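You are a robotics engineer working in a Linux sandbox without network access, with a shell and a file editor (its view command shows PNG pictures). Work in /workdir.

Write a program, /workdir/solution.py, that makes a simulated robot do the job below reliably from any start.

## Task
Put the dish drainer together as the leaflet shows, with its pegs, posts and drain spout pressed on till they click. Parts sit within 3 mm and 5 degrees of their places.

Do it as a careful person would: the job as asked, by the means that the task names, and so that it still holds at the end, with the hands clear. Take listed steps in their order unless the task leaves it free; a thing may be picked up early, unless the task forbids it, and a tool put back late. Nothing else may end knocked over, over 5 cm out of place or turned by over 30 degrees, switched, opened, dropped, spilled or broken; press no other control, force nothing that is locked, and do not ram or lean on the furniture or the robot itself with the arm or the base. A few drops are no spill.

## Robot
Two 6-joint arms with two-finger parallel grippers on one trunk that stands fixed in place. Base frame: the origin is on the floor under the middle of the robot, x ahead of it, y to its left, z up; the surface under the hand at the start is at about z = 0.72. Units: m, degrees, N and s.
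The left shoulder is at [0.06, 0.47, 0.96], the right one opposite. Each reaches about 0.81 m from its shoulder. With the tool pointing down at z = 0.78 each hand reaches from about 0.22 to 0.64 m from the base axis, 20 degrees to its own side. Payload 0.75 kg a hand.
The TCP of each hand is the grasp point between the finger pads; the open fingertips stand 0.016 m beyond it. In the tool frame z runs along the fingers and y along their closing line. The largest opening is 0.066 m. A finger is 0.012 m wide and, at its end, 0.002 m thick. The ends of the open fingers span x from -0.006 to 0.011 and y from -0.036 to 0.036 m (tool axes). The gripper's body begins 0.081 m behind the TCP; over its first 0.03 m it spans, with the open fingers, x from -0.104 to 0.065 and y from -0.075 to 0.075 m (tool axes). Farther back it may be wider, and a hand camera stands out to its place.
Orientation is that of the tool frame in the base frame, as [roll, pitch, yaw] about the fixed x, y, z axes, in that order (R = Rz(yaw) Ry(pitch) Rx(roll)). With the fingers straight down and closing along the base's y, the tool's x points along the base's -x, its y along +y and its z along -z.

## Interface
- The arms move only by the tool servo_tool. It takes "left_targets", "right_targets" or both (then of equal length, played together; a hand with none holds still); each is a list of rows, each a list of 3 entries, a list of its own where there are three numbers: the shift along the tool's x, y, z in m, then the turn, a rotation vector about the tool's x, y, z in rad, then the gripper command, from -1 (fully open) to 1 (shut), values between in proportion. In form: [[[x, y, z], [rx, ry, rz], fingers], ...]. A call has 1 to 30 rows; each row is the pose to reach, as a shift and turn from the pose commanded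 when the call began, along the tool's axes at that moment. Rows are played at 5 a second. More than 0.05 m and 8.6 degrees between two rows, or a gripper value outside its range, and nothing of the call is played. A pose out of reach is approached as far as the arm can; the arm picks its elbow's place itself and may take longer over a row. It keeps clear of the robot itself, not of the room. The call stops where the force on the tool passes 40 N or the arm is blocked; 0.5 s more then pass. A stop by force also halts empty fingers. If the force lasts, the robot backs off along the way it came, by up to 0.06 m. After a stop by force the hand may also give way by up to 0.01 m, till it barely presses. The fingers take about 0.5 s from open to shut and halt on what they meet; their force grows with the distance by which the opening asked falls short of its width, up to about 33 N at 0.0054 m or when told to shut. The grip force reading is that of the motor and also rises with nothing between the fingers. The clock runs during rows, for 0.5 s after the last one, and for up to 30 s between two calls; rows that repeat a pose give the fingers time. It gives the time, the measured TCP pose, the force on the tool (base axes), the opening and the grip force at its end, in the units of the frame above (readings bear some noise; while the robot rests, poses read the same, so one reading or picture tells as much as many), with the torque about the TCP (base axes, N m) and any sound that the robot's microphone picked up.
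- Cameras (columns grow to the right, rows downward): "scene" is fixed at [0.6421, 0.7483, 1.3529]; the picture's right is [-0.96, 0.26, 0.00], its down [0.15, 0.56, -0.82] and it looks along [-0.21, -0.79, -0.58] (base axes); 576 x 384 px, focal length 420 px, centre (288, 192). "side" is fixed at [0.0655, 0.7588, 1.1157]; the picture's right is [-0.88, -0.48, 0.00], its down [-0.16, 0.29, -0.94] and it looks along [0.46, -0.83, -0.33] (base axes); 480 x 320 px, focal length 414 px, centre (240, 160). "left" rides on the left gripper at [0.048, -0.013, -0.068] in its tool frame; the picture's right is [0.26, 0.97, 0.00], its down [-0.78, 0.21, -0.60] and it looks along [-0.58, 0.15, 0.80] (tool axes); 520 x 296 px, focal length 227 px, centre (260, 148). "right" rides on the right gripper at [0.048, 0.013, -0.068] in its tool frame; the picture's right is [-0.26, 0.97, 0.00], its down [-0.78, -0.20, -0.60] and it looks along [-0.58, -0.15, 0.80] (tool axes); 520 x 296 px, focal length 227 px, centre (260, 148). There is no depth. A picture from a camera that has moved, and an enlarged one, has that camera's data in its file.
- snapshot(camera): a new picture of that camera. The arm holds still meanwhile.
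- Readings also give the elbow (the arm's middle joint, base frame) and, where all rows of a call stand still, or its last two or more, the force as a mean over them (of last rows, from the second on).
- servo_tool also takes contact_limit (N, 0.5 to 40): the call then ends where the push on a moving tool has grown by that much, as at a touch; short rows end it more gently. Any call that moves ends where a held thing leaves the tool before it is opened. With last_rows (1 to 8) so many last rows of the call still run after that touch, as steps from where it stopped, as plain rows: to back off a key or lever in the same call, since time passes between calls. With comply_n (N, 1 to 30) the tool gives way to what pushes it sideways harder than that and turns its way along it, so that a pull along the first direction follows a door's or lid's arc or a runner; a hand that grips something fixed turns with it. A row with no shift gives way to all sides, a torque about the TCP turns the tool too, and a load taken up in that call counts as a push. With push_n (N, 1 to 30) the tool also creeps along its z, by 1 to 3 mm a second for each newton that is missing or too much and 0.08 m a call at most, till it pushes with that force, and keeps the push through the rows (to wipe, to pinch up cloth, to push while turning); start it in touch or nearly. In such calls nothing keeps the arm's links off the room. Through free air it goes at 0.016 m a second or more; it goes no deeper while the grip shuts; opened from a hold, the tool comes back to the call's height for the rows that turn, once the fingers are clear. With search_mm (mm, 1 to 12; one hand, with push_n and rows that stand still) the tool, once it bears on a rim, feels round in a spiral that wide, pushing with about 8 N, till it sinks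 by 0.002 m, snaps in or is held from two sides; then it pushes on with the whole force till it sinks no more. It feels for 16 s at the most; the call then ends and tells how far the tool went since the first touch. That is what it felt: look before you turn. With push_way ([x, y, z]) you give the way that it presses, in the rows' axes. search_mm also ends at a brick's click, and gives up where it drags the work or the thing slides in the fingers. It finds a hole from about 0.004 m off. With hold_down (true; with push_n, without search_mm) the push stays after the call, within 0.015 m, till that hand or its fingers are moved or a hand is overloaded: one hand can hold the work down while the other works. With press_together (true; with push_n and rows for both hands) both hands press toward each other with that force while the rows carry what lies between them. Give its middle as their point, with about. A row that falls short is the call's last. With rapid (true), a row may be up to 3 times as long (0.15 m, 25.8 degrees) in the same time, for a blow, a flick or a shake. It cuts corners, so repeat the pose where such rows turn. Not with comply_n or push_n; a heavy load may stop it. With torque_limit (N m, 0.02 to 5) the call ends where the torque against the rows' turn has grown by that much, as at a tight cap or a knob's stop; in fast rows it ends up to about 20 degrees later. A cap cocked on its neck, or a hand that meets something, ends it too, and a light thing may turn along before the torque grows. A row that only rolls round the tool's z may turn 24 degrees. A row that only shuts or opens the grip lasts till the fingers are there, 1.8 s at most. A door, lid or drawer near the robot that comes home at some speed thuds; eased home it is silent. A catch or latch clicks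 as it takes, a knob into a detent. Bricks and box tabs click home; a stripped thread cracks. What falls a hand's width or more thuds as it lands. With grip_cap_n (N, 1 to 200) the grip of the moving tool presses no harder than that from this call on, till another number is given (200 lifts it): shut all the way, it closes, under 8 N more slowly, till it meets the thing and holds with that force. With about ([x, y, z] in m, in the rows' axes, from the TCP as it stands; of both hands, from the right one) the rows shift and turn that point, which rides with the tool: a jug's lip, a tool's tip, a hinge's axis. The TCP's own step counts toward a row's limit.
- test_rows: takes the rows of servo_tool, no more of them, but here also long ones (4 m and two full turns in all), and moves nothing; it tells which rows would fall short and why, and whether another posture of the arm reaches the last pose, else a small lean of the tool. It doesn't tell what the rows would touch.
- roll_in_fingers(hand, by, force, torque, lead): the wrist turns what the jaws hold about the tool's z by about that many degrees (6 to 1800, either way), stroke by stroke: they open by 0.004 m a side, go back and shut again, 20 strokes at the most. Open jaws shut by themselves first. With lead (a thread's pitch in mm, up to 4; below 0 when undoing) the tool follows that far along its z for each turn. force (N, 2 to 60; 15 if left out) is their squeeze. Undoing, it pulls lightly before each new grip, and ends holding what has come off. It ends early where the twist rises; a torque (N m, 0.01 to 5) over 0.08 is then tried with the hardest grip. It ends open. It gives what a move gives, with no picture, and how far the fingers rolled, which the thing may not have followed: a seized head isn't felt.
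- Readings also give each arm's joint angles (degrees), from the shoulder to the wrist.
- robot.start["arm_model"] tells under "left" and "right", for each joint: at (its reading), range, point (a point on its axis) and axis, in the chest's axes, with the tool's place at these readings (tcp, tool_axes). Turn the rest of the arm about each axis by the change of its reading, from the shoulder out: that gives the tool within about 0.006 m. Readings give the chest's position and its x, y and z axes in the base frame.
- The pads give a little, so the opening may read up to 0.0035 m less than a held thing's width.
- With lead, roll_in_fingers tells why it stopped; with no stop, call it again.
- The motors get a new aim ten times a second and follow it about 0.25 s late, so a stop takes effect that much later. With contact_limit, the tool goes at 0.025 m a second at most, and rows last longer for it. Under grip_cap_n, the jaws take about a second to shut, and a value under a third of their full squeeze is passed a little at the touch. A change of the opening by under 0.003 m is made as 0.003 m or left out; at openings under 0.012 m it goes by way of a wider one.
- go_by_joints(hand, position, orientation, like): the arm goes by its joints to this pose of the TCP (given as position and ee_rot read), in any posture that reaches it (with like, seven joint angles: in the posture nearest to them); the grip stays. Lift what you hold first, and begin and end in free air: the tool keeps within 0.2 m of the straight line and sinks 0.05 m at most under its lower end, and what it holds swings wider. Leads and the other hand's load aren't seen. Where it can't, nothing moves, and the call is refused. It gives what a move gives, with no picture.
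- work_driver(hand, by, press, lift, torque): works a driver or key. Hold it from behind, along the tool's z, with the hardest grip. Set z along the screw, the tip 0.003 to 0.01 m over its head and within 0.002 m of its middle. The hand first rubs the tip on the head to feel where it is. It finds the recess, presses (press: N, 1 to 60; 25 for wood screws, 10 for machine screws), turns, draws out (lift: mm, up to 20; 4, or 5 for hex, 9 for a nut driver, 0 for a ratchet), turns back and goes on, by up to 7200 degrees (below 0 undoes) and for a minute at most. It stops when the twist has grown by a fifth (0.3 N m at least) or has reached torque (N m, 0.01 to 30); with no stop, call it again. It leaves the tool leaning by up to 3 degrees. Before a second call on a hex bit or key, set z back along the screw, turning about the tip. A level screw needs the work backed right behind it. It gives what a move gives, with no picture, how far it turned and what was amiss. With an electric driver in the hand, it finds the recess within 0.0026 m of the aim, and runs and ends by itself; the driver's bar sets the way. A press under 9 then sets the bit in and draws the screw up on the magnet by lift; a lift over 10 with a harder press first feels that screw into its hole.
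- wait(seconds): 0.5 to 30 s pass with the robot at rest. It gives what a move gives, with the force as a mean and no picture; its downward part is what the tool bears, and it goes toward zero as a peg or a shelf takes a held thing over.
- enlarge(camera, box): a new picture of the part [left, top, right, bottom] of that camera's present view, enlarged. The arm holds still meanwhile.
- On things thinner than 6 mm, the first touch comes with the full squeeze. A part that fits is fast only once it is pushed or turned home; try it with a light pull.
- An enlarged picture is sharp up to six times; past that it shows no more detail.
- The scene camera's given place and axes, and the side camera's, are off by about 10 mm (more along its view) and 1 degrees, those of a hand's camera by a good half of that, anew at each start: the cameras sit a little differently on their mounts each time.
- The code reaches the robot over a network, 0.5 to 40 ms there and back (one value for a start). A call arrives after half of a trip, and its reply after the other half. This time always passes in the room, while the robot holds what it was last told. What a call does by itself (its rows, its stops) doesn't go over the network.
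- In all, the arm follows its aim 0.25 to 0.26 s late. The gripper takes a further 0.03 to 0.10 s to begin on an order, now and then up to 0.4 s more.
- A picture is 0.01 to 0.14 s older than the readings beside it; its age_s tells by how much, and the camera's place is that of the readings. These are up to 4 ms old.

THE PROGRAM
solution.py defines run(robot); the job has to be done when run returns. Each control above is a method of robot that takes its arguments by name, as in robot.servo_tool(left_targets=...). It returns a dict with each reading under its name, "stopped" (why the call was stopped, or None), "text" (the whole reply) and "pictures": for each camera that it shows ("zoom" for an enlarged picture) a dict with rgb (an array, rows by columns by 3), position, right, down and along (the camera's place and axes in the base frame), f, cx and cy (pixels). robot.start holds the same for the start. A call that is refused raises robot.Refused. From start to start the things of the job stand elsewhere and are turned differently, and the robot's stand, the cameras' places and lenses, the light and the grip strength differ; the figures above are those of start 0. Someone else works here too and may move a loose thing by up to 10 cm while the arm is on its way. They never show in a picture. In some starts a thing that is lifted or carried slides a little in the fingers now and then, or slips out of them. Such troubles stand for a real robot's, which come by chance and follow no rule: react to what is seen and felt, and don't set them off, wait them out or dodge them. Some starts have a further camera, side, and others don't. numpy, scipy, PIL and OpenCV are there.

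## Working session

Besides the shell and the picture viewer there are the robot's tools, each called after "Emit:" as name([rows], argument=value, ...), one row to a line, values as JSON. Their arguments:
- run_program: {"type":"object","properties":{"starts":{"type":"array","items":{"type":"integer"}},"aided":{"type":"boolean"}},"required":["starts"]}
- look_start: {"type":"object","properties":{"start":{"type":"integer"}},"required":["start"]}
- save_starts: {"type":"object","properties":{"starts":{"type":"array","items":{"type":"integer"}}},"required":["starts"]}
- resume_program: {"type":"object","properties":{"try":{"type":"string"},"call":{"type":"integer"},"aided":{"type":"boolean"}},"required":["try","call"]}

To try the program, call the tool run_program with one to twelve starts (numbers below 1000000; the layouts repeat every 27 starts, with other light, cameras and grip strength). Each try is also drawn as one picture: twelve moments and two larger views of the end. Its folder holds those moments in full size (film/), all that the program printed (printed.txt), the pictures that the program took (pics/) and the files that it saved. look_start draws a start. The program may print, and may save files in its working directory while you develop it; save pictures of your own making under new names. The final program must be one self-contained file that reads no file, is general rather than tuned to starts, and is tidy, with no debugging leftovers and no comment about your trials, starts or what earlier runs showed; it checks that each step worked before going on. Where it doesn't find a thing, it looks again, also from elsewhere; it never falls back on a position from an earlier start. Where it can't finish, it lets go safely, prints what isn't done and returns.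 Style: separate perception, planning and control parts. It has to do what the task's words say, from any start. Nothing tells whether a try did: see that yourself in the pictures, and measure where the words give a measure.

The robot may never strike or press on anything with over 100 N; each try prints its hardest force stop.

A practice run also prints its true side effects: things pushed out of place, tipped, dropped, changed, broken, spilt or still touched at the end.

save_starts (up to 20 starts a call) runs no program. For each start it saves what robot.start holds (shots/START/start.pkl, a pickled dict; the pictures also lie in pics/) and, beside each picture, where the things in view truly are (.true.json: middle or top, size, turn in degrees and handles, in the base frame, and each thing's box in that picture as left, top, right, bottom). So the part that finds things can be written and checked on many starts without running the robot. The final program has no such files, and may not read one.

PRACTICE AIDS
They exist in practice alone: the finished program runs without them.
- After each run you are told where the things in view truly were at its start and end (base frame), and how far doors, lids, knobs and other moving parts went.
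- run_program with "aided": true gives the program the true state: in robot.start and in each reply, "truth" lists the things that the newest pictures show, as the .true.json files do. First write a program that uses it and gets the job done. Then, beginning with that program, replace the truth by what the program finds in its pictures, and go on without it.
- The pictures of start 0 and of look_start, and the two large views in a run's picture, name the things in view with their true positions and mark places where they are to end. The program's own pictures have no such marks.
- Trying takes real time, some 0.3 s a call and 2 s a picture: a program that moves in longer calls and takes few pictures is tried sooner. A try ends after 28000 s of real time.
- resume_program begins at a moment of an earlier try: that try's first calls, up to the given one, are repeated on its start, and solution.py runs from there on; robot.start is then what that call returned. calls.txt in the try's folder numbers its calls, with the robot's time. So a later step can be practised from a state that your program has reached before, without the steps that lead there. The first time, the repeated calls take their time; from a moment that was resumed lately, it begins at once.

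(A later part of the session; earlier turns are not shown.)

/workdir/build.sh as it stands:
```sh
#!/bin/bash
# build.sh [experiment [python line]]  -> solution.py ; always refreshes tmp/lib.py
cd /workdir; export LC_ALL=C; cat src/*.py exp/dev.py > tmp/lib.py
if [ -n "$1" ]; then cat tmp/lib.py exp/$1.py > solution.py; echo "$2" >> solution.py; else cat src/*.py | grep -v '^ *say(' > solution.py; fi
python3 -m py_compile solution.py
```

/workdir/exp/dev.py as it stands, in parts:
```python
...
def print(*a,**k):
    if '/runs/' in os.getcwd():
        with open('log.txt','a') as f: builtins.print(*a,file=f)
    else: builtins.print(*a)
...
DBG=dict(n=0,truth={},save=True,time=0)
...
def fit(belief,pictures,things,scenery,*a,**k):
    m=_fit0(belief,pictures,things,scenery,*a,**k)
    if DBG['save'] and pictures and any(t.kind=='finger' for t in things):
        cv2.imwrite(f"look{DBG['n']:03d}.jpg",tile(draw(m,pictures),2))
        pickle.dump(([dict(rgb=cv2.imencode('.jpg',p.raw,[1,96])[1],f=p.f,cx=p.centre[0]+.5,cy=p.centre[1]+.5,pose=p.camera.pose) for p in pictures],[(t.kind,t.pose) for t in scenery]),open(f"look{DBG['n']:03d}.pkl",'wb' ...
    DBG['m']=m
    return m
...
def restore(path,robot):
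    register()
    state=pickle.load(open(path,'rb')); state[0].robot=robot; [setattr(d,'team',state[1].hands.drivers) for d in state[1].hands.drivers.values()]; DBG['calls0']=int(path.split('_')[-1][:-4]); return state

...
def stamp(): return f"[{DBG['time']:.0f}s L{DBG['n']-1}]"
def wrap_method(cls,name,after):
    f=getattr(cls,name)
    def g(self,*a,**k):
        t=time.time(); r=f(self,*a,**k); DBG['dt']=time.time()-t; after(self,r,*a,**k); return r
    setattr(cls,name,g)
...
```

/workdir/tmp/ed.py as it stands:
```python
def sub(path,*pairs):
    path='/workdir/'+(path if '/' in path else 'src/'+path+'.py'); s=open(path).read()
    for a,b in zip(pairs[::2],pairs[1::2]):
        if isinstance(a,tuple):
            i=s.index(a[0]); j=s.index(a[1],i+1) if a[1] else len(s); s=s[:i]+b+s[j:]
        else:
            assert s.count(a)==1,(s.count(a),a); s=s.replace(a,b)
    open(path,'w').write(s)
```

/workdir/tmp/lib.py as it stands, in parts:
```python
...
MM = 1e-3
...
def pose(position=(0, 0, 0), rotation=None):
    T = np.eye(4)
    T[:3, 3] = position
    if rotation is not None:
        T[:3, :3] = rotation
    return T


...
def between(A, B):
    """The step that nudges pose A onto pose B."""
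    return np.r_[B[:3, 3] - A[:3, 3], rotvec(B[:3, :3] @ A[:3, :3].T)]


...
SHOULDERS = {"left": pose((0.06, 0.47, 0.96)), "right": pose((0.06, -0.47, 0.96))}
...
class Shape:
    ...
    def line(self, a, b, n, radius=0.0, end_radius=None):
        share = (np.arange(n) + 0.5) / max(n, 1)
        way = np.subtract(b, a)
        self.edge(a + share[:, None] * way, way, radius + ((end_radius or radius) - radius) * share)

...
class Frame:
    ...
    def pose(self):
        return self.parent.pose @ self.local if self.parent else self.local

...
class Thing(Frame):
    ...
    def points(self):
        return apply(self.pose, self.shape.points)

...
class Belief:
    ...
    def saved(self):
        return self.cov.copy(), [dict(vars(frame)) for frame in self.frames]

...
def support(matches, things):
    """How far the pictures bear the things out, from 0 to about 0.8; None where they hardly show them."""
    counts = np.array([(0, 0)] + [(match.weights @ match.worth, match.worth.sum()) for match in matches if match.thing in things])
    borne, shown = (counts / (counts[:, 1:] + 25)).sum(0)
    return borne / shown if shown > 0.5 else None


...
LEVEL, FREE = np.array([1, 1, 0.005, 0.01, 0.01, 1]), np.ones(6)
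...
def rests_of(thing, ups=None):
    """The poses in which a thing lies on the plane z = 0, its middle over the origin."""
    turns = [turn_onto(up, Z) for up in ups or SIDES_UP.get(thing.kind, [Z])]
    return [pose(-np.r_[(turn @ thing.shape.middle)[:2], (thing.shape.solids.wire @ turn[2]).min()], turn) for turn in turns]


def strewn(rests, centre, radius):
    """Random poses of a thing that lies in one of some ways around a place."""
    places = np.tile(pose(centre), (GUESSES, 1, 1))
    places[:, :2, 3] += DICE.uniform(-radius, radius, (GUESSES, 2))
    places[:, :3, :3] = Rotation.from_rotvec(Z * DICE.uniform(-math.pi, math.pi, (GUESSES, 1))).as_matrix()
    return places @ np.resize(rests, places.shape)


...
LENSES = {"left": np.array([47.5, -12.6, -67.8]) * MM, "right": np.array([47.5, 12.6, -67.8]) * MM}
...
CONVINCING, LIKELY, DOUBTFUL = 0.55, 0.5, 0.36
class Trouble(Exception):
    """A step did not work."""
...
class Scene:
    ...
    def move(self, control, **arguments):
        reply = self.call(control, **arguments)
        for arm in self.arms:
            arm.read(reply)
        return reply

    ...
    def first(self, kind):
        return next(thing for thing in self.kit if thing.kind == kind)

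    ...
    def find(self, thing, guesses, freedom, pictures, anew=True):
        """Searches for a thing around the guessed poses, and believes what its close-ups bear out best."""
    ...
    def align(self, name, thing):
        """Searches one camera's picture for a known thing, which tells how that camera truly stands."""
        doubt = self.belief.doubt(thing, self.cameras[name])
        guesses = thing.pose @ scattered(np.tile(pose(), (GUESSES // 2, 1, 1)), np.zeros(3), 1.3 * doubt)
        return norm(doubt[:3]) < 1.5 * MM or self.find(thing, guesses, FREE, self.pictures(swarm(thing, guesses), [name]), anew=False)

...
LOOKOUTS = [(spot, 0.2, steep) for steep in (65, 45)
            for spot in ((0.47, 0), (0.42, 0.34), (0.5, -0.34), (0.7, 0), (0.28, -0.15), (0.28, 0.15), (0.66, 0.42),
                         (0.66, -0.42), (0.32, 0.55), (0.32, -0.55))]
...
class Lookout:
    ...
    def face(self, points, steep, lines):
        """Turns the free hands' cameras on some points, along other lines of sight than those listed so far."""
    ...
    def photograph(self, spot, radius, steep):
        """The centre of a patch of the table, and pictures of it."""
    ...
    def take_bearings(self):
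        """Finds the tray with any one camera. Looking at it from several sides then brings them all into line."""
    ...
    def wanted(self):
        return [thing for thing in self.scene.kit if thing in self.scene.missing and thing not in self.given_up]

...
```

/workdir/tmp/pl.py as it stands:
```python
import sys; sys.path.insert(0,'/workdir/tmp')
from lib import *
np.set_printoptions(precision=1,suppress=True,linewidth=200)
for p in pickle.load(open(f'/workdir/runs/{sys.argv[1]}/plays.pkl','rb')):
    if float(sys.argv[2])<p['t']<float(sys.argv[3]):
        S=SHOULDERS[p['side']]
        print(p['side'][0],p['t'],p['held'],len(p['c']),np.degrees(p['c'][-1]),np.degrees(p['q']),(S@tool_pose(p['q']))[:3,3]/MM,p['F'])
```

View /workdir/tmp/m.jpg

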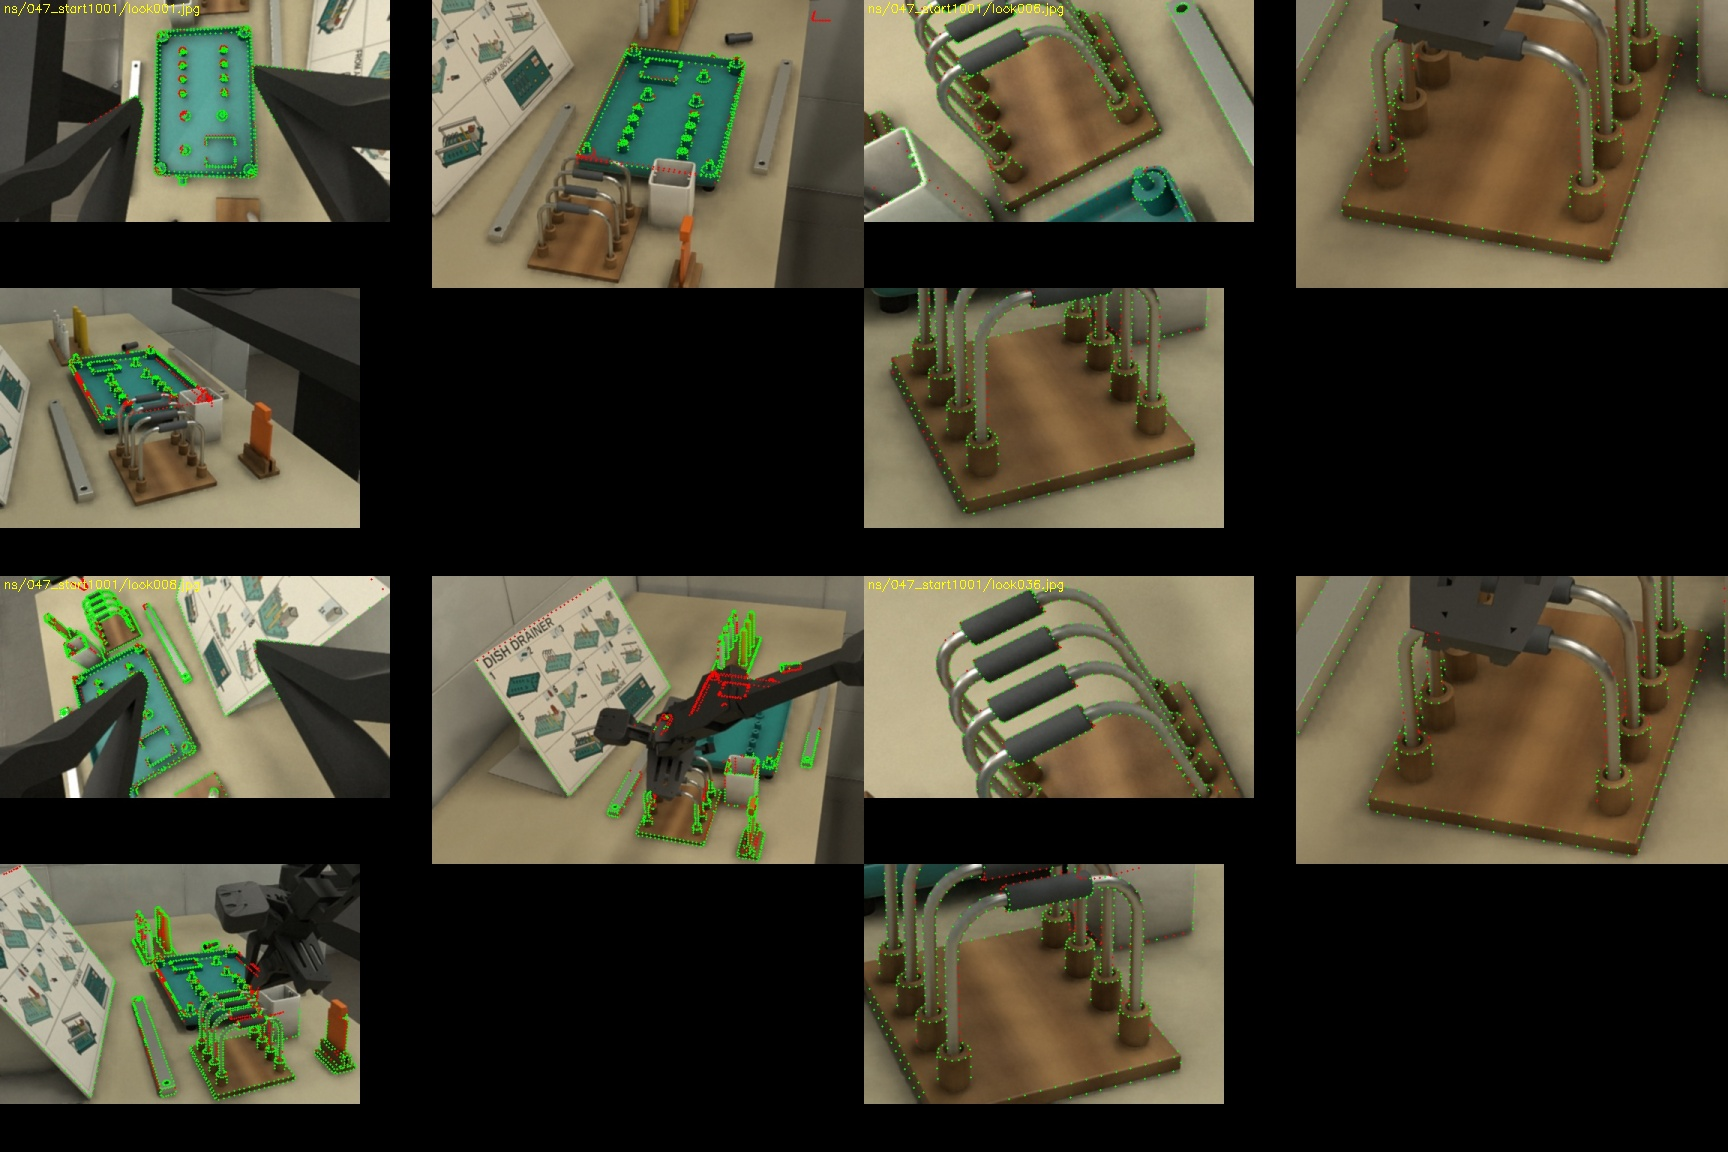

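```bash
cd /workdir && cat src/f_vision.py; sed -n '50,130p' src/e_belief.py; grep -n "def finger" -A22 src/d_models.py | head -50
```

```text
# =============================================================================
# Perception, 2: matching the edges of the models with those in the pictures.
# =============================================================================

DIM = 58  # Below this brightness a pixel may be black, whatever its hue.
GLOSS = 6  # For so many pixels from its edge a glossy thing may mirror its surroundings.


def paint_of(rgb):
    red, green, blue = np.moveaxis(np.log(rgb + 4), -1, 0)
    redness, yellowness = red - green, green - blue
    warmth = redness + yellowness
    return np.select([redness < -0.36, (redness > 0.46) & (warmth > 0.93), (warmth > 0.8) & (yellowness > 2.6 * redness),
                      warmth > 0.45, rgb.max(-1) < DIM], [TEAL, ORANGE, YELLOW, WOOD, BLACK], BLANK)


# How well the paint of a model (row) goes with the paint that a pixel seems to have (column).
LIKENESS = np.array([
    # blank teal yellow orange wood white metal grey black
    [1.0, 0.0, 0.1, 0.1, 0.4, 0, 0, 0, 0.3],
    [0.0, 1.0, 0.0, 0.0, 0.0, 0, 0, 0, 0.2],
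    [0.0, 0.0, 1.0, 0.3, 0.3, 0, 0, 0, 0.0],
    [0.0, 0.0, 0.3, 1.0, 0.3, 0, 0, 0, 0.0],
    [0.3, 0.0, 0.3, 0.5, 1.0, 0, 0, 0, 0.3],
    [1.0, 0.0, 0.0, 0.0, 0.3, 0, 0, 0, 0.1],
    [1.0, 0.3, 0.1, 0.1, 0.5, 0, 0, 0, 0.7],
    [0.8, 0.0, 0.0, 0.0, 0.1, 0, 0, 0, 1.0],
    [0.5, 0.0, 0.0, 0.0, 0.0, 0, 0, 0, 1.0],
    [1.0, 0.2, 0.1, 0.1, 0.1, 0, 0, 0, 0.1]])
STRESS_HUE = (2 * np.eye(3) - 1 / 3).astype(np.float32)
DARK = np.isin(np.arange(10), (GREY, BLACK)).astype(int)


class Picture:
    def __init__(self, shot, name, camera):
        self.name, self.camera, self.f = name, camera, shot["f"]
        self.centre = np.array([shot["cx"], shot["cy"]]) - 0.5
        self.size = np.array(shot["rgb"].shape[1::-1])
        self.rgb = cv2.GaussianBlur(shot["rgb"].astype(np.float32), (0, 0), 0.7)

    @property
    def eye(self):
        return self.camera.pose[:3, 3]

    def project(self, points):
        """The pixels and depths of points."""
        local = apply(inv(self.camera.pose), points)
        return local[..., :2] / np.maximum(local[..., 2:], MM) * self.f + self.centre, local[..., 2]

    def rays(self, pixels):
        return np.c_[(pixels - self.centre) / self.f, np.ones(len(pixels))] @ self.camera.pose[:3, :3].T

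    def holds(self, pixels, margin):
        return np.all((pixels > margin) & (pixels < self.size - 1 - margin), -1)

    def sample(self, pixels):
        return cv2.remap(self.rgb, pixels.astype(np.float32), None, cv2.INTER_LINEAR, borderMode=cv2.BORDER_REPLICATE)


class Match:
    """A thing's visible edge points in one picture, each with the steps in colour found across it."""
    MODEL_ERROR = spread(0.08, 0.05)

    def __init__(self, belief, picture, thing, solids, narrowing):
        self.picture, self.thing, self.count = picture, thing, 0
        T, camera, eye = thing.pose, picture.camera.pose, picture.eye
        points = apply(T, thing.shape.contour(apply(inv(T), eye)))
        pixels, depth = picture.project(points)
        across = np.cross(unit(points - eye), thing.shape.tangents @ T[:3, :3].T) @ camera[:3, :3]
        seen = np.nonzero((depth > 0.02) & picture.holds(pixels, 3) & (np.linalg.norm(across, axis=1) > 0.2))[0]
        if len(seen) >= 6:
            seen = seen[solids.cast(eye, points[seen] - eye, 0.3 * MM)[0] > 1]
        if len(seen) < 6:
            return
        points, pixels, across, scale = points[seen], pixels[seen], unit(across[seen, :2]), picture.f / depth[seen]
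        slope = np.c_[across, -np.sum(across * (pixels - picture.centre), 1) / picture.f] @ camera[:3, :3].T
        rows = np.c_[slope, np.cross(points, slope)] * scale[:, None]
        self.effect = belief.effect(thing) - belief.effect(picture.camera)
        doubt = np.sqrt(np.sum(rows @ (self.effect @ belief.cov @ self.effect.T) * rows, 1).clip(0))
        sharp = np.hypot(0.7, 0.15 * MM * scale)
        width = np.maximum(doubt * narrowing, sharp)
        aside = across * np.maximum(2, 0.8 * MM * scale)[:, None]
        sides = np.array([solids.cast(eye, picture.rays(pixels + s * aside))[1] for s in (-1, 1)])
        use = (sides[0] != sides[1]) | ((width < 1.5 * MM * scale) & (sides[0] != BLACK))
        if use.sum() < 6:
            return
        self.count, self.indices, self.pixels = use.sum(), seen[use], pixels[use]
        self.rows, self.doubt, self.sharp = rows[use], doubt[use], sharp[use]
        error = twists(pose(points[use].mean(0))) * self.MODEL_ERROR
        self.error = error @ error.T
        self.find_steps(across[use], sides[:, use], width[use])

    def find_steps(self, across, sides, width):
        reach = int(np.clip(2.5 * width.max(), 3, 70))
        offsets = np.arange(-reach - GLOSS, reach + GLOSS + 1.0)
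        grid = self.pixels[:, None] + offsets[:, None] * across[:, None]
        along = across[:, None, ::-1] * (1, -1)
        profile = sum(self.picture.sample(grid + k * along) for k in (-2.4, -1.2, 0, 1.2, 2.4)) / 5

        def at(values, offset):
            return values[:, GLOSS + offset:][:, :2 * reach + 1]

        change = 2 * np.linalg.norm(np.gradient(profile, axis=1) @ STRESS_HUE, axis=2)
        before, here, after = at(change, -1), at(change, 0), at(change, 1)
        level, paint = profile.max(2), paint_of(profile)
        contrast = here / (at(level, 0) + 25)
        strength = np.clip((contrast - 0.035) / 0.15, 0, 1) * (here > before) * (here >= after)
        strength *= self.picture.holds(at(grid, 0), 1)
        for side, sign in zip(sides[..., None], (-1, 1)):
            likeness = np.maximum(LIKENESS[side, paint], LIKENESS[side, BLACK] * (level < DIM))
            strength *= np.maximum(at(likeness, 2 * sign), 0.7 * at(likeness, GLOSS * sign))
        strength[(DARK[sides[1]] - DARK[sides[0]])[:, None] * (at(level, 2) - at(level, -2)) > 0] *= 0.2
        blocked = (level < DIM * np.where(paint == BLANK, 1.5, 1)).all(1) & ~DARK[sides].any(0)
        self.worth = np.where(sides[0] != sides[1], 1, 0.3) * ~blocked
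        places = offsets[GLOSS:-GLOSS] + np.clip((before - after) / np.minimum(before - 2 * here + after, -1e-6) / 2, -0.5, 0.5)
        best = np.argsort(-strength * (1 + contrast) * np.exp(-(places / width[:, None]) ** 2 / 8), 1)[:, :3]
        self.places, self.strength = np.take_along_axis(places, best, 1), np.take_along_axis(strength, best, 1)

    def evidence(self, step, narrowing):
        """The information matrix and vector, with each point drawn to the steps that lie near it."""
        width = np.maximum(self.doubt * narrowing, self.sharp)
        miss = self.places - (self.rows @ (self.effect @ step))[:, None]
        pull = self.strength * np.exp(-0.5 * (miss / width[:, None]) ** 2)
        self.weights = pull.sum(1) / (pull.sum(1) + 0.15)
        weighted = self.rows.T * self.weights / (2 * width) ** 2
        matrix, vector = weighted @ self.rows, weighted @ ((pull * self.places).sum(1) / (pull.sum(1) + 1e-12))
        limit = self.effect.T @ np.linalg.inv(np.eye(6) + matrix @ self.error)
        return limit @ matrix @ self.effect, limit @ vector


NARROWINGS = ((1, 0.8, 0.6, 0.5), (0.4, 0.3, 0.22, 0.16), (0.12, 0.08, 0.05, 0.03), (0, 0, 0))
LEAST_SUPPORT = 0.3


def fit(belief, pictures, things, scenery, trust=1.0):
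    """Corrects the belief till the things' edges lie on those in the pictures. Gives the final matches.
    With little trust, the belief stays open to better pictures."""
    size = len(belief.cov)
    moved = np.zeros(size)
    for stage in NARROWINGS:
        solids = solids_of(scenery)
        matches = [Match(belief, picture, thing, solids, stage[0]) for picture in pictures for thing in things]
        matches = [match for match in matches if match.count]
        step = np.zeros(size)
        for narrowing in stage:
            matrix, vector = np.zeros((size, size)), np.zeros(size)
            for match in matches:
                more = match.evidence(step, narrowing)
                if narrowing or match.weights.mean() > LEAST_SUPPORT:
                    matrix += more[0]
                    vector += more[1]
            step = np.linalg.solve(np.eye(size) + belief.cov @ matrix, belief.cov @ vector - moved)
        belief.correct(step)
        moved += step
    cov = np.linalg.solve(np.eye(size) + trust * belief.cov @ matrix, belief.cov)
    belief.cov = (cov + cov.T) / 2
    return matches


def support(matches, things):
    """How far the pictures bear the things out, from 0 to about 0.8; None where they hardly show them."""
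    counts = np.array([(0, 0)] + [(match.weights @ match.worth, match.worth.sum()) for match in matches if match.thing in things])
    borne, shown = (counts / (counts[:, 1:] + 25)).sum(0)
    return borne / shown if shown > 0.5 else None


def end_support(matches, rail):
    """How far the pictures bear out a rail's ends. Its long edges fit even when it has slid lengthwise."""
    crosswise = np.abs(rail.shape.tangents[:, 0]) < 0.7
    weights = [weight for match in matches if match.thing is rail for weight in match.weights[crosswise[match.indices]]]
    return (sum(weights) + 3) / (len(weights) + 3)


def coverage(matches, thing):
    """Of the edge points that a thing turns to the cameras, the share that some picture bears out."""
    own = [match for match in matches if match.thing is thing]
    borne = {k for match in own for k in match.indices[match.weights > 0.4]}
    turned = np.any([thing.shape.shows(apply(inv(thing.pose), match.picture.eye)) for match in own], 0)
    return len(borne) / max(turned.sum(), 1)
        self.kind, self.shape, self.taken_at = kind, SHAPES[kind], None

    @property
    def middle(self):
        return apply(self.pose, self.shape.middle)

    def points(self):
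        return apply(self.pose, self.shape.points)

    def solids(self):
        return self.shape.solids.moved(self.pose)


def solids_of(things):
    return Solids.join([thing.solids() for thing in things])


class Belief:
    def __init__(self):
        self.frames, self.cov = [], np.zeros((0, 0))

    def track(self, frame, sigmas, about=None):
        """Begins to estimate a frame afresh."""
        if frame.slot is None:
            frame.slot = slice(len(self.cov), len(self.cov) + 6)
            self.frames.append(frame)
            self.cov = np.pad(self.cov, (0, 6))
        self.loosen(frame, sigmas, about, keep=0.0)
        return frame

    def loosen(self, frame, sigmas, about=None, keep=1.0):
        """Lets a frame have moved by so much, along and round the axes of the pose 'about'."""
        own = np.diag(sigmas) if about is None else twists(inv(frame.pose) @ about) * sigmas
        self.cov[frame.slot] *= keep
        self.cov[:, frame.slot] *= keep
        self.cov[frame.slot, frame.slot] += own @ own.T

    def effect(self, frame):
        """How the frame moves with each of the errors."""
        matrix = np.zeros((6, len(self.cov)))
        while frame:
            if frame.slot:
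                matrix[:, frame.slot] = frame.own_effect()
            frame = frame.parent
        return matrix

    def effect_within(self, frame, other):
        return twists(inv(frame.pose)) @ (self.effect(frame) - self.effect(other))

    def doubt(self, frame, other):
        """How far a frame may be off along and round its own axes, judged from another frame."""
        rows = self.effect_within(frame, other)
        return np.sqrt(np.diag(rows @ self.cov @ rows.T))

    def observe(self, frame, other, T, sigmas):
        """Takes a frame, judged from another, to have the pose T, give or take so much."""
        rows = self.effect_within(frame, other)
        link, own = self.cov @ rows.T, rows @ self.cov @ rows.T
        self.correct(link @ np.linalg.solve(own + np.diag(sigmas / 5) ** 2, between(pose(), inv(frame.pose) @ T)))
        self.cov = self.cov - link @ np.linalg.solve(own + np.diag(sigmas) ** 2, link.T)

    def saved(self):
        return self.cov.copy(), [dict(vars(frame)) for frame in self.frames]

    def restore(self, saved):
        self.cov = saved[0].copy()
        for frame, state in zip(self.frames, saved[1]):
            vars(frame).update(state)

    @contextlib.contextmanager
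    def on_trial(self):
        """What is learnt in here is forgotten again."""
        saved = self.saved()
        try:
            yield
        finally:
            self.restore(saved)

    def correct(self, step):
        for frame in self.frames:
            frame.correct(step[frame.slot])
165:def finger_shape(side):
166-    """In the tool's axes, with the pad at y = 0."""
167-    def section(back):
168-        return np.array([(x, side * y, 15.55 - back) for x in (-1.26 - 0.355 * back, 8.6 + 0.203 * back)
169-                         for y in (0.1 * back, min(2.1 + 0.436 * back, 27))])
170-    s = Shape(BLACK)
171-    tip = section(0)
172-    for start, end in zip(tip, section(28)):
173-        s.line(start, end, 10)
174-    for i, j, n in ((0, 2, 4), (1, 3, 4), (0, 1, 1), (2, 3, 1)):
175-        s.line(tip[i], tip[j], n)
176-    s.solid(np.r_[tip, section(57)])
177-    s.block((-27, side * 5.7, -41.5), (24, side * 29, -75))
178-    return s.done()
179-
180-
181-def palm_shape(camera_y):
182-    s = Shape(BLACK)
183-    s.block((-22, -76, -73), (22, 76, -97))
184-    s.block((-40, -45, -92), (40, 45, -98))
185-    s.block((42, camera_y - 11, -68), (66, camera_y + 11, -90))
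186-    s.solid([(x, y, z) for y in (-25, 25) for x, z in ((-100, -95), (-112, -120), (-72, -140), (-28, -132), (-28, -110))])
187-    s.rod((0, 0, -97), (0, 0, -225), 35)
```

View /workdir/runs/047_start1001/look000.jpg

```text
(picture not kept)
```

```bash
cd /workdir/tmp && rm -rf src_047 && cp -r ../src src_047 && cat > e5.py <<'E'
from ed import sub
sub('p_task',
('    def take_bearings(self):','    def wanted(self):'),
'''    def take_bearings(self, spot, radius, steep):
        """Finds the tray with any one camera. Looking at it from several sides then brings them all into line.
        Tells whether that has worked."""
        scene, tray, lines = self.scene, self.scene.first("tray"), []
        centre, pictures = self.photograph(spot, radius, steep)
        if not any(scene.find(tray, strewn(rests_of(tray), centre, radius), LEVEL, [picture]) for picture in pictures):
            return False
        useful = set(SHOULDERS)
        for steep in (None, 40, 75, 50):
            if steep:
                self.face(tray.points()[::20], steep, lines)
            useful.update(name for name in scene.cameras if scene.align(name, tray))
        if not all(scene.sees_fingers(arm) for arm in scene.arms):
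            scene.lose(tray)
            return False
        scene.cameras = {name: camera for name, camera in scene.cameras.items() if name in useful}
        return True

''',
'''        self.take_bearings()
''','''        outset = self.scene.belief.saved()
        for view in LOOKOUTS:
            if self.take_bearings(*view):
                break
            self.scene.belief.restore(outset)
            self.scene.move("wait", seconds=0.5)
        else:
            raise Trouble("the tray isn't to be found")
''')
sub('g_scene',
'''    def lose(self, thing):''','''    def sees_fingers(self, arm):
        """Whether a hand's camera shows its fingers where they are believed to be."""
        pictures = self.pictures(np.vstack([finger.points() for finger in arm.fingers]), [arm.side])
        return (support(self.fit(pictures, 0.03), arm.fingers) or 0) > DOUBTFUL

    def lose(self, thing):''')
E
python3 e5.py; cd ..; cat >> exp/dev.py <<'E'

def _sees(self,r,a):
    print(stamp(),'SEES',a.side,r,support(DBG['m'],a.fingers),'table %.4f'%self.table.pose[2,3],'base',between(SHOULDERS[a.side],a.base.pose)[:3]/MM,'cam',(a.camera.local[:3,3]-LENSES[a.side])/MM)
wrap_method(Scene,'sees_fingers',_sees)
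E
./build.sh main "MAXT=3; ONLY=[0]"
```

```text
(no output)
```

Emit:
run_program(starts=[1001], aided=true)

```text
start 1001: the program ran to its end; ended at 299 s after 343 calls; force stops 0; side effects: none; picture: runs/048_start1001/film.png
truly, at the start (base frame, m): plate hoop middle [0.54, 0.28, 0.775], turned -90.0 degrees; plate hoop middle [0.54, 0.248, 0.775], turned -90.0 degrees; plate hoop middle [0.54, 0.216, 0.775], turned -90.0 degrees; plate hoop middle [0.54, 0.184, 0.775], turned -90.0 degrees; cutlery cup middle [0.441, 0.163, 0.757], turned 2.0 degrees; orange divider middle [0.4, 0.28, 0.774], turned -90.0 degrees; side rail middle [0.324, -0.107, 0.726], turned -93.0 degrees; side rail middle [0.655, 0.108, 0.726], turned -91.0 degrees; yellow tumbler peg middle [0.534, -0.318, 0.778], turned -90.0 degrees; yellow tumbler peg middle [0.534, -0.37, 0.778], turned -90.0 degrees; yellow tumbler peg middle [0.534, -0.422, 0.778], turned -90.0 degrees; white corner post middle [0.586, -0.292, 0.772], turned -90.0 degrees; white corner post middle [0.586, -0.344, 0.772], turned -90.0 degrees; white corner post middle [0.586, -0.396, 0.772], turned -90.0 degrees; white corner post middle [0.586, -0.448, 0.772], turned -90.0 degrees; grey drain spout middle [0.411, -0.327, 0.73], turned -149.0 degrees
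truly, at the end (base frame, m): plate hoop middle [0.49, -0.036, 0.783], turned -90.0 degrees; plate hoop middle [0.54, 0.248, 0.775], turned -90.0 degrees; plate hoop middle [0.54, 0.216, 0.775], turned -90.0 degrees; plate hoop middle [0.54, 0.184, 0.775], turned -90.0 degrees; cutlery cup middle [0.441, 0.163, 0.757], turned 2.0 degrees; orange divider middle [0.4, 0.28, 0.774], turned -90.0 degrees; side rail middle [0.324, -0.107, 0.726], turned -93.0 degrees; side rail middle [0.655, 0.108, 0.726], turned -91.0 degrees; yellow tumbler peg middle [0.534, -0.318, 0.778], turned -90.0 degrees; yellow tumbler peg middle [0.534, -0.37, 0.778], turned -90.0 degrees; yellow tumbler peg middle [0.534, -0.422, 0.778], turned -90.0 degrees; white corner post middle [0.586, -0.292, 0.772], turned -90.0 degrees; white corner post middle [0.586, -0.344, 0.772], turned -90.0 degrees; white corner post middle [0.586, -0.396, 0.772], turned -90.0 degrees; white corner post middle [0.586, -0.448, 0.772], turned -90.0 degrees; grey drain spout middle [0.411, -0.327, 0.73], turned -149.0 degrees
```

```bash
cd /workdir && grep "tray\|SEES\|DONE\|Try" runs/048_start1001/log.txt | cut -c1-150
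```

```text
[8s L0] FOUND tray 0.76(le.76 c0.74) [494 -49 744] yaw 1 up 1.00 3s
[8s L0] FOUND tray 0.71(ri.71 c0.81)  3s
[8s L0] FOUND tray 0.71(sc.71 c0.88)  3s
[8s L0] FOUND tray 0.60(si.60 c0.74) 0.35(si.35 c0.50)  4s
[24s L0] FOUND tray 0.72(ri.72 c0.82)  3s
[35s L0] FOUND tray 0.72(ri.72 c0.86)  3s
[48s L0] FOUND tray 0.70(ri.70 c0.92)  3s
[48s L1] SEES left False 1.9018738928343962e-06 table 0.7278 base [ -6.61   4.07 -13.31] cam [  3.68 -12.91 -25.65]
[82s L3] no tray 0.54(sc.54 c0.67)  4s
[82s L3] FOUND tray 0.60(si.60 c0.74) [470 -60 746] yaw -1 up 1.00 3s
[82s L3] FOUND tray 0.76(le.76 c0.56)  2s
[82s L3] FOUND tray 0.71(sc.71 c0.86)  3s
[98s L3] FOUND tray 0.72(le.72 c0.79)  3s
[98s L3] FOUND tray 0.68(ri.68 c0.89)  3s
[110s L3] FOUND tray 0.73(le.73 c0.94)  3s
[110s L3] FOUND tray 0.73(ri.73 c0.85)  3s
[123s L3] FOUND tray 0.70(le.70 c0.88)  3s
[123s L3] FOUND tray 0.72(ri.72 c0.78)  3s
[123s L4] SEES left True 0.7954395980850245 table 0.7219 base [0.32 0.16 1.93] cam [-2.64 -2.6  -3.19]
[123s L5] SEES right True 0.810141665034976 table 0.7221 base [1.   0.19 1.87] cam [ 3.71 -2.01 -3.85]
[270s L20] DONE hoop [ 0.23  0.18 -0.09] [-0.06 -0.    0.09] truth-est [-0.94 -2.57 -1.86] tilt 0 yaw -90.0
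```

```bash
cd /workdir/tmp && cat > e6.py <<'E'
from ed import sub
sub('f_vision',
'''        sharp = np.hypot(0.7, 0.15 * MM * scale)
''','''        if thing.kind in FINGERS and thing.parent is not picture.camera.parent and np.mean(doubt / scale) > 4 * MM:
            return  # From afar, any small dark thing within the doubt would pass for a fingertip.
        sharp = np.hypot(0.7, 0.15 * MM * scale)
''',
'''GLOSS = 6 ''','''FINGERS = ("finger", "thumb")
GLOSS = 6 ''')
sub('g_scene','for kind in ("finger", "thumb")]','for kind in FINGERS]')
E
python3 e6.py; python3 - <<'E'
from ed import sub
sub('f_vision','FINGERS = ("finger", "thumb")\n','','DIM = 58 ','FINGERS = ("finger", "thumb")\nDIM = 58 ')
E
cd ..; sed -n 5,11p src/f_vision.py; ./build.sh main "MAXT=3; ONLY=[0]"
```

```text
# =============================================================================

FINGERS = ("finger", "thumb")
DIM = 58  # Below this brightness a pixel may be black, whatever its hue.
GLOSS = 6  # For so many pixels from its edge a glossy thing may mirror its surroundings.
```

Emit:
run_program(starts=[1001,1028,1402,1435], aided=true)

```text
start 1001: the program ran to its end; ended at 229 s after 305 calls; force stops 0; side effects: none; picture: runs/049_start1001/film.png
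truly, at the start (base frame, m): plate hoop middle [0.54, 0.28, 0.775], turned -90.0 degrees; plate hoop middle [0.54, 0.248, 0.775], turned -90.0 degrees; plate hoop middle [0.54, 0.216, 0.775], turned -90.0 degrees; plate hoop middle [0.54, 0.184, 0.775], turned -90.0 degrees; cutlery cup middle [0.441, 0.163, 0.757], turned 2.0 degrees; orange divider middle [0.4, 0.28, 0.774], turned -90.0 degrees; side rail middle [0.324, -0.107, 0.726], turned -93.0 degrees; side rail middle [0.655, 0.108, 0.726], turned -91.0 degrees; yellow tumbler peg middle [0.534, -0.318, 0.778], turned -90.0 degrees; yellow tumbler peg middle [0.534, -0.37, 0.778], turned -90.0 degrees; yellow tumbler peg middle [0.534, -0.422, 0.778], turned -90.0 degrees; white corner post middle [0.586, -0.292, 0.772], turned -90.0 degrees; white corner post middle [0.586, -0.344, 0.772], turned -90.0 degrees; white corner post middle [0.586, -0.396, 0.772], turned -90.0 degrees; white corner post middle [0.586, -0.448, 0.772], turned -90.0 degrees; grey drain spout middle [0.411, -0.327, 0.73], turned -149.0 degrees
truly, at the end (base frame, m): plate hoop middle [0.49, -0.036, 0.783], turned -90.0 degrees; plate hoop middle [0.54, 0.248, 0.775], turned -90.0 degrees; plate hoop middle [0.54, 0.216, 0.775], turned -90.0 degrees; plate hoop middle [0.54, 0.184, 0.775], turned -90.0 degrees; cutlery cup middle [0.441, 0.163, 0.757], turned 2.0 degrees; orange divider middle [0.4, 0.28, 0.774], turned -90.0 degrees; side rail middle [0.324, -0.107, 0.726], turned -93.0 degrees; side rail middle [0.655, 0.108, 0.726], turned -91.0 degrees; yellow tumbler peg middle [0.534, -0.318, 0.778], turned -90.0 degrees; yellow tumbler peg middle [0.534, -0.37, 0.778], turned -90.0 degrees; yellow tumbler peg middle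 [0.534, -0.422, 0.778], turned -90.0 degrees; white corner post middle [0.586, -0.292, 0.772], turned -90.0 degrees; white corner post middle [0.586, -0.344, 0.772], turned -90.0 degrees; white corner post middle [0.586, -0.396, 0.772], turned -90.0 degrees; white corner post middle [0.586, -0.448, 0.772], turned -90.0 degrees; grey drain spout middle [0.411, -0.327, 0.73], turned -149.0 degrees

start 1028: the program ran to its end; ended at 333 s after 371 calls; force stops 0; side effects: none; picture: runs/049_start1028/film.png
truly, at the start (base frame, m): plate hoop middle [0.54, 0.28, 0.775], turned -90.0 degrees; plate hoop middle [0.54, 0.248, 0.775], turned -90.0 degrees; plate hoop middle [0.54, 0.216, 0.775], turned -90.0 degrees; plate hoop middle [0.54, 0.184, 0.775], turned -90.0 degrees; cutlery cup middle [0.44, 0.163, 0.757], turned 2.0 degrees; orange divider middle [0.4, 0.28, 0.774], turned -90.0 degrees; side rail middle [0.324, -0.107, 0.726], turned -93.0 degrees; side rail middle [0.655, 0.109, 0.726], turned -91.0 degrees; yellow tumbler peg middle [0.534, -0.318, 0.778], turned -90.0 degrees; yellow tumbler peg middle [0.534, -0.37, 0.778], turned -90.0 degrees; yellow tumbler peg middle [0.534, -0.422, 0.778], turned -90.0 degrees; white corner post middle [0.586, -0.292, 0.772], turned -90.0 degrees; white corner post middle [0.586, -0.344, 0.772], turned -90.0 degrees; white corner post middle [0.586, -0.396, 0.772], turned -90.0 degrees; white corner post middle [0.586, -0.448, 0.772], turned -90.0 degrees; grey drain spout middle [0.411, -0.327, 0.73], turned -149.0 degrees
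truly, at the end (base frame, m): plate hoop middle [0.564, 0.246, 0.733], turned -80.0 degrees; plate hoop middle [0.49, -0.036, 0.783], turned -90.0 degrees; plate hoop middle [0.54, 0.216, 0.775], turned -90.0 degrees; plate hoop middle [0.54, 0.184, 0.775], turned -90.0 degrees; cutlery cup middle [0.44, 0.163, 0.757], turned 2.0 degrees; orange divider middle [0.4, 0.28, 0.774], turned -90.0 degrees; side rail middle [0.324, -0.107, 0.726], turned -93.0 degrees; side rail middle [0.655, 0.109, 0.726], turned -91.0 degrees; yellow tumbler peg middle [0.534, -0.318, 0.778], turned -90.0 degrees; yellow tumbler peg middle [0.534, -0.37, 0.778], turned -90.0 degrees; yellow tumbler peg middle [0.534, -0.422, 0.778], turned -90.0 degrees; white corner post middle [0.586, -0.292, 0.772], turned -90.0 degrees; white corner post middle [0.586, -0.344, 0.772], turned -90.0 degrees; white corner post middle [0.586, -0.396, 0.772], turned -90.0 degrees; white corner post middle [0.586, -0.448, 0.772], turned -90.0 degrees; grey drain spout middle [0.411, -0.327, 0.73], turned -149.0 degrees

start 1402: the program ran to its end; ended at 199 s after 294 calls; force stops 0; side effects: none; picture: runs/049_start1402/film.png
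truly, at the start (base frame, m): plate hoop middle [0.44, 0.28, 0.775], turned -90.0 degrees; plate hoop middle [0.44, 0.248, 0.775], turned -90.0 degrees; plate hoop middle [0.44, 0.216, 0.775], turned -90.0 degrees; plate hoop middle [0.44, 0.184, 0.775], turned -90.0 degrees; cutlery cup middle [0.318, 0.182, 0.757], turned 69.0 degrees; orange divider middle [0.3, 0.28, 0.774], turned -90.0 degrees; side rail middle [0.228, 0.079, 0.726], turned 88.0 degrees; side rail middle [0.535, 0.001, 0.726], turned -91.0 degrees; yellow tumbler peg middle [0.434, -0.318, 0.778], turned -90.0 degrees; yellow tumbler peg middle [0.434, -0.37, 0.778], turned -90.0 degrees; yellow tumbler peg middle [0.434, -0.422, 0.778], turned -90.0 degrees; white corner post middle [0.486, -0.292, 0.772], turned -90.0 degrees; white corner post middle [0.486, -0.344, 0.772], turned -90.0 degrees; white corner post middle [0.486, -0.396, 0.772], turned -90.0 degrees; white corner post middle [0.486, -0.448, 0.772], turned -90.0 degrees; grey drain spout middle [0.365, -0.384, 0.73], turned -138.0 degrees
truly, at the end (base frame, m): plate hoop middle [0.44, 0.28, 0.775], turned -90.0 degrees; plate hoop middle [0.44, 0.248, 0.775], turned -90.0 degrees; plate hoop middle [0.44, 0.216, 0.775], turned -90.0 degrees; plate hoop middle [0.39, -0.036, 0.783], turned 90.0 degrees; cutlery cup middle [0.318, 0.182, 0.757], turned 69.0 degrees; orange divider middle [0.3, 0.28, 0.774], turned -90.0 degrees; side rail middle [0.228, 0.079, 0.726], turned 88.0 degrees; side rail middle [0.535, 0.001, 0.726], turned -91.0 degrees; yellow tumbler peg middle [0.434, -0.318, 0.778], turned -90.0 degrees; yellow tumbler peg middle [0.434, -0.37, 0.778], turned -90.0 degrees; yellow tumbler peg middle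 [0.434, -0.422, 0.778], turned -90.0 degrees; white corner post middle [0.486, -0.292, 0.772], turned -90.0 degrees; white corner post middle [0.486, -0.344, 0.772], turned -90.0 degrees; white corner post middle [0.486, -0.396, 0.772], turned -90.0 degrees; white corner post middle [0.486, -0.448, 0.772], turned -90.0 degrees; grey drain spout middle [0.365, -0.384, 0.73], turned -138.0 degrees

start 1435: the program ran to its end; ended at 227 s after 297 calls; force stops 0; side effects: none; picture: runs/049_start1435/film.png
truly, at the start (base frame, m): plate hoop middle [0.49, 0.28, 0.775], turned -90.0 degrees; plate hoop middle [0.49, 0.248, 0.775], turned -90.0 degrees; plate hoop middle [0.49, 0.216, 0.775], turned -90.0 degrees; plate hoop middle [0.49, 0.184, 0.775], turned -90.0 degrees; cutlery cup middle [0.564, 0.377, 0.757], turned -40.0 degrees; orange divider middle [0.35, 0.28, 0.774], turned -90.0 degrees; side rail middle [0.277, -0.027, 0.726], turned -87.0 degrees; side rail middle [0.598, -0.122, 0.726], turned -83.0 degrees; yellow tumbler peg middle [0.484, -0.318, 0.778], turned -90.0 degrees; yellow tumbler peg middle [0.484, -0.37, 0.778], turned -90.0 degrees; yellow tumbler peg middle [0.484, -0.422, 0.778], turned -90.0 degrees; white corner post middle [0.536, -0.292, 0.772], turned -90.0 degrees; white corner post middle [0.536, -0.344, 0.772], turned -90.0 degrees; white corner post middle [0.536, -0.396, 0.772], turned -90.0 degrees; white corner post middle [0.536, -0.448, 0.772], turned -90.0 degrees; grey drain spout middle [0.377, -0.294, 0.73], turned -55.0 degrees
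truly, at the end (base frame, m): plate hoop middle [0.44, -0.036, 0.783], turned -90.0 degrees; plate hoop middle [0.49, 0.248, 0.775], turned -90.0 degrees; plate hoop middle [0.49, 0.216, 0.775], turned -90.0 degrees; plate hoop middle [0.49, 0.184, 0.775], turned -90.0 degrees; cutlery cup middle [0.564, 0.377, 0.757], turned -40.0 degrees; orange divider middle [0.35, 0.28, 0.774], turned -90.0 degrees; side rail middle [0.277, -0.027, 0.726], turned -87.0 degrees; side rail middle [0.598, -0.122, 0.726], turned -83.0 degrees; yellow tumbler peg middle [0.484, -0.318, 0.778], turned -90.0 degrees; yellow tumbler peg middle [0.484, -0.37, 0.778], turned -90.0 degrees; yellow tumbler peg middle [0.484, -0.422, 0.778], turned -90.0 degrees; white corner post middle [0.536, -0.292, 0.772], turned -90.0 degrees; white corner post middle [0.536, -0.344, 0.772], turned -90.0 degrees; white corner post middle [0.536, -0.396, 0.772], turned -90.0 degrees; white corner post middle [0.536, -0.448, 0.772], turned -90.0 degrees; grey drain spout middle [0.377, -0.294, 0.73], turned -55.0 degrees
```

```bash
cd /workdir && grep -h "SEES" runs/049_*/log.txt | cut -c1-130; sed -n '/===== hoop/,$p' runs/049_start1028/log.txt | grep -v "WAIT\| aim \|sink\|peck" | cut -c1-190 | head -30; python3 tmp/pl.py 049_start1028 150 185 | cut -c1-150 | head -24; ls runs/049_start1028/look*.jpg | wc -l
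```

```text
[43s L1] SEES left True 0.7218050101329003 table 0.7219 base [ 0.99 -0.7   1.25] cam [-2.51 -2.47 -3.05]
[43s L2] SEES right True 0.816561485442398 table 0.7221 base [1.13 0.76 1.49] cam [ 3.94 -2.2  -3.88]
[50s L1] SEES left True 0.8168076997640874 table 0.7189 base [-0.96 -1.81  1.43] cam [-0.02  6.71  0.26]
[50s L2] SEES right True 0.8452872152622273 table 0.7192 base [ 1.7   1.11 -1.34] cam [-3.85 -1.04  7.01]
[44s L1] SEES left True 0.8082040569647289 table 0.7214 base [ 1.93 -0.16 -0.77] cam [ 1.17 10.99 -0.96]
[44s L2] SEES right True 0.8101056256092867 table 0.7208 base [-2.5  -0.1  -0.17] cam [-2.07 -1.94  6.45]
[46s L1] SEES left True 0.7638223867340218 table 0.7202 base [4.78 2.41 1.36] cam [-14.5   -0.65   8.79]
[46s L2] SEES right True 0.7941281969772356 table 0.7202 base [ 0.04  0.66 -1.07] cam [-1.68  0.62 -2.17]
[137s L9] ===== hoop 1 l tilt 28 roll -20 q [-16, 29, 100, -30, 28, 1] at [0, 0, 88] -> l tilt 28 roll -20 q [-49, 54, 51, 1, 47, -57]
   TEXT ['stopped in row 6 (left hand): the held thing left the tool; the commanded pose is now the measured one']
Trying again: stopped in row 6 (left hand): the held thing left the tool; the commanded pose is now the measured one
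[179s L15] follow hoop [0.4, 0.68] True
[179s L15] scan [0.54 0.28 0.88] [ 0.11 65.  ] {'anyhow': True}
[200s L16] no hoop 0.44(le.36 ri.36 si.60 c0.67) 0.21 0.00  13s
[200s L16] no hoop 0.00 0.00  2s
[207s L16] FOUND hoop 0.69(le.60 ri.74 si.74 c0.95) 0.00 [544 268 771] yaw 179 up -0.81 12s
[207s L16] ===== hoop 2 l tilt 27 roll -25 q [-17, 35, 90, -34, 42, 0] at [0, 0, 88] -> l tilt 32 roll -30 q [-44, 53, 53, -21, 46, -39]
   TEXT ['heard: thud']
[262s L24] seen G 33.0 w 10.7 F [-1. -1.  2.] off [-0.05 -0.03 13.98] [ 0.09 -0.02 -0.46] sup 0.67 truth-est [-1.64 -3.1   1.61] tilt 0 yaw -91.0
[267s L25] sunk G 33.1 w 10.7 F [-3.  3.  0.] off [-0.55 -0.23  0.17] [-0.13  0.07  0.04] sup 0.69 truth-est [-1.3  -3.18  1.34] tilt 0 yaw -90.0
[279s L26] DONE hoop [ 0.33  0.17 -0.25] [ 0.1  -0.17  0.25] truth-est [-2.02 -3.45  1.71] tilt 0 yaw -90.0
[289s L29] follow hoop [0.17, 0.13] False
[289s L29] scan [0.54 0.27 0.77] [ 0.11 65.  ] {'anyhow': True}
[307s L30] FOUND hoop 0.70(le.71 ri.69 si.70 c0.96) 0.31(le.37 ri.62 si.52 c0.42) [566 249 731] yaw -170 up 0.04 8s
The drainer is put together.
real 505.2564330101013
l 151.2 None 33 [-14.6  22.4 102.7 -28.9  30.6  -0.3] [-14.4  22.7 102.8 -28.9  31.3  -0.1] [533.  296.8 866.9] [ 1.  -0.4  3.1]
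l 154.0 None 4 [-15.3  24.8 102.2 -29.3  28.7   0.1] [-14.9  25.  102.8 -29.   28.8  -0. ] [535.3 294.9 848.8] [-3.3  0.9  1.8]
l 154.8 None 1 [-15.1  25.  102.  -29.4  29.1   0.2] [-14.9  25.2 102.8 -29.   29.2  -0. ] [533.5 294.7 846.6] [-5.2  2.2  1.7]
l 156.7 None 5 [-15.9  28.7 100.4 -31.   26.6   1.6] [-15.5  29.2 101.  -31.2  26.6   1.7] [543.6 287.7 826. ] [-2.2  0.   1.3]
l 157.5 None 1 [-16.   27.8 100.8 -30.7  26.9   1.3] [-15.6  29.1 101.  -30.5  27.1   1.3] [541.8 287.3 825.4] [ 4.4 -0.6 -2.5]
l 158.6 None 3 [-15.7  28.3 100.5 -30.6  26.9   1.2] [-15.7  29.1 101.  -30.4  27.1   1. ] [541.7 287.2 825.4] [-2.4  0.1  0.3]
l 159.4 hoop 1 [-15.7  27.2 100.2 -29.8  27.6   0.1] [-15.6  29.1 100.8 -30.   27.8   0.8] [540.7 287.3 825.9] [ 3.4 -0.9 -3.6]
l 160.1 hoop 1 [-15.9  26.4 100.1 -29.   28.3  -0.7] [-15.7  28.5 100.7 -28.9  28.2  -0.6] [540.4 287.9 829.7] [ 1.6  0.5 -6. ]
l 160.9 hoop 1 [-15.6  25.7  99.9 -28.5  29.   -1.4] [-15.7  27.5 100.7 -28.1  29.3  -1.4] [539.  287.8 837.2] [ 1.3  0.4 -5.3]
l 161.6 hoop 1 [-15.6  25.1  99.6 -28.1  29.6  -1.9] [-15.7  27.1 100.2 -27.2  30.1  -2.7] [540.3 287.6 842.8] [-1.   1.1 -5.3]
l 162.8 hoop 3 [-15.7  23.6  99.  -26.   32.   -4.5] [-15.7  25.5 100.  -25.9  31.5  -4.5] [539.8 288.1 855.7] [-0.1  0.5 -4.3]
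r 170.3 None 27 [ 25.1  31.2 114.3 119.2  41.4  62.9] [ 24.8  32.5 114.  118.2  41.1  63.6] [ 476.4 -150.5  839.4] [ 5.   1.1 -3.7]
l 173.9 hoop 36 [-49.3  51.8  45.3  -0.3  54.9 -55.2] [-15.9  18.8  94.5 -20.8  42.6 -11.1] [540.9 283.3 932. ] [ 4.1 -0.2  0.6]
l 175.1 hoop 3 [-16.   17.6  93.9 -21.   42.6 -11. ] [-15.9  18.6  94.2 -20.8  42.9 -11.2] [541.8 282.8 935.4] [ 0.6 -0.3 -4. ]
r 176.2 None 3 [ 24.8  31.5 113.9 118.9  41.5  63.3] [ 24.8  32.4 114.1 119.   41.5  63.5] [ 477.  -149.9  841.9] [ 3.4  1.  -5.3]
l 177.4 None 3 [-16.   17.4  93.5 -21.   42.9 -11. ] [-15.9  18.4  93.9 -20.9  43.1 -11.1] [542.4 282.2 938.4] [ 0.   0.5 -4.2]
l 179.3 None 7 [-14.7  11.9  94.1 -20.4  47.2 -11.4] [-14.9  12.8  93.9 -20.5  47.  -11.2] [533.1 291.4 982.7] [ 8.5 -2.7 -0.2]
l 184.1 None 14 [ -3.   25.1  85.3 -36.7  72.7 -34.9] [ -3.4  24.6  85.8 -36.5  72.6 -34.6] [515.4 329.1 939.4] [-7.8 -0.4 -0.9]
31
```

```bash
cd /workdir && ./build.sh main "MAXT=10"; python3 -c "
print([(s,s%27) for s in (1458,1490,1519,1551,1581,1610,1639,1667,1696,1725,1732)])"
```

```text
[(1458, 0), (1490, 5), (1519, 7), (1551, 12), (1581, 15), (1610, 17), (1639, 19), (1667, 20), (1696, 22), (1725, 24), (1732, 4)]
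```

Emit:
run_program(starts=[1028,1458,1490,1519,1551,1581,1610,1639,1667,1696,1725,1732])

```text
start 1028: the simulator could not run this start; take another

start 1458: the simulator could not run this start; take another

start 1490: the simulator could not run this start; take another

start 1519: the simulator could not run this start; take another

start 1551: the simulator could not run this start; take another

start 1581: the simulator could not run this start; take another

start 1610: the simulator could not run this start; take another

start 1639: the simulator could not run this start; take another

start 1667: the simulator could not run this start; take another

start 1696: the simulator could not run this start; take another

start 1725: the simulator could not run this start; take another

start 1732: the simulator could not run this start; take another
```

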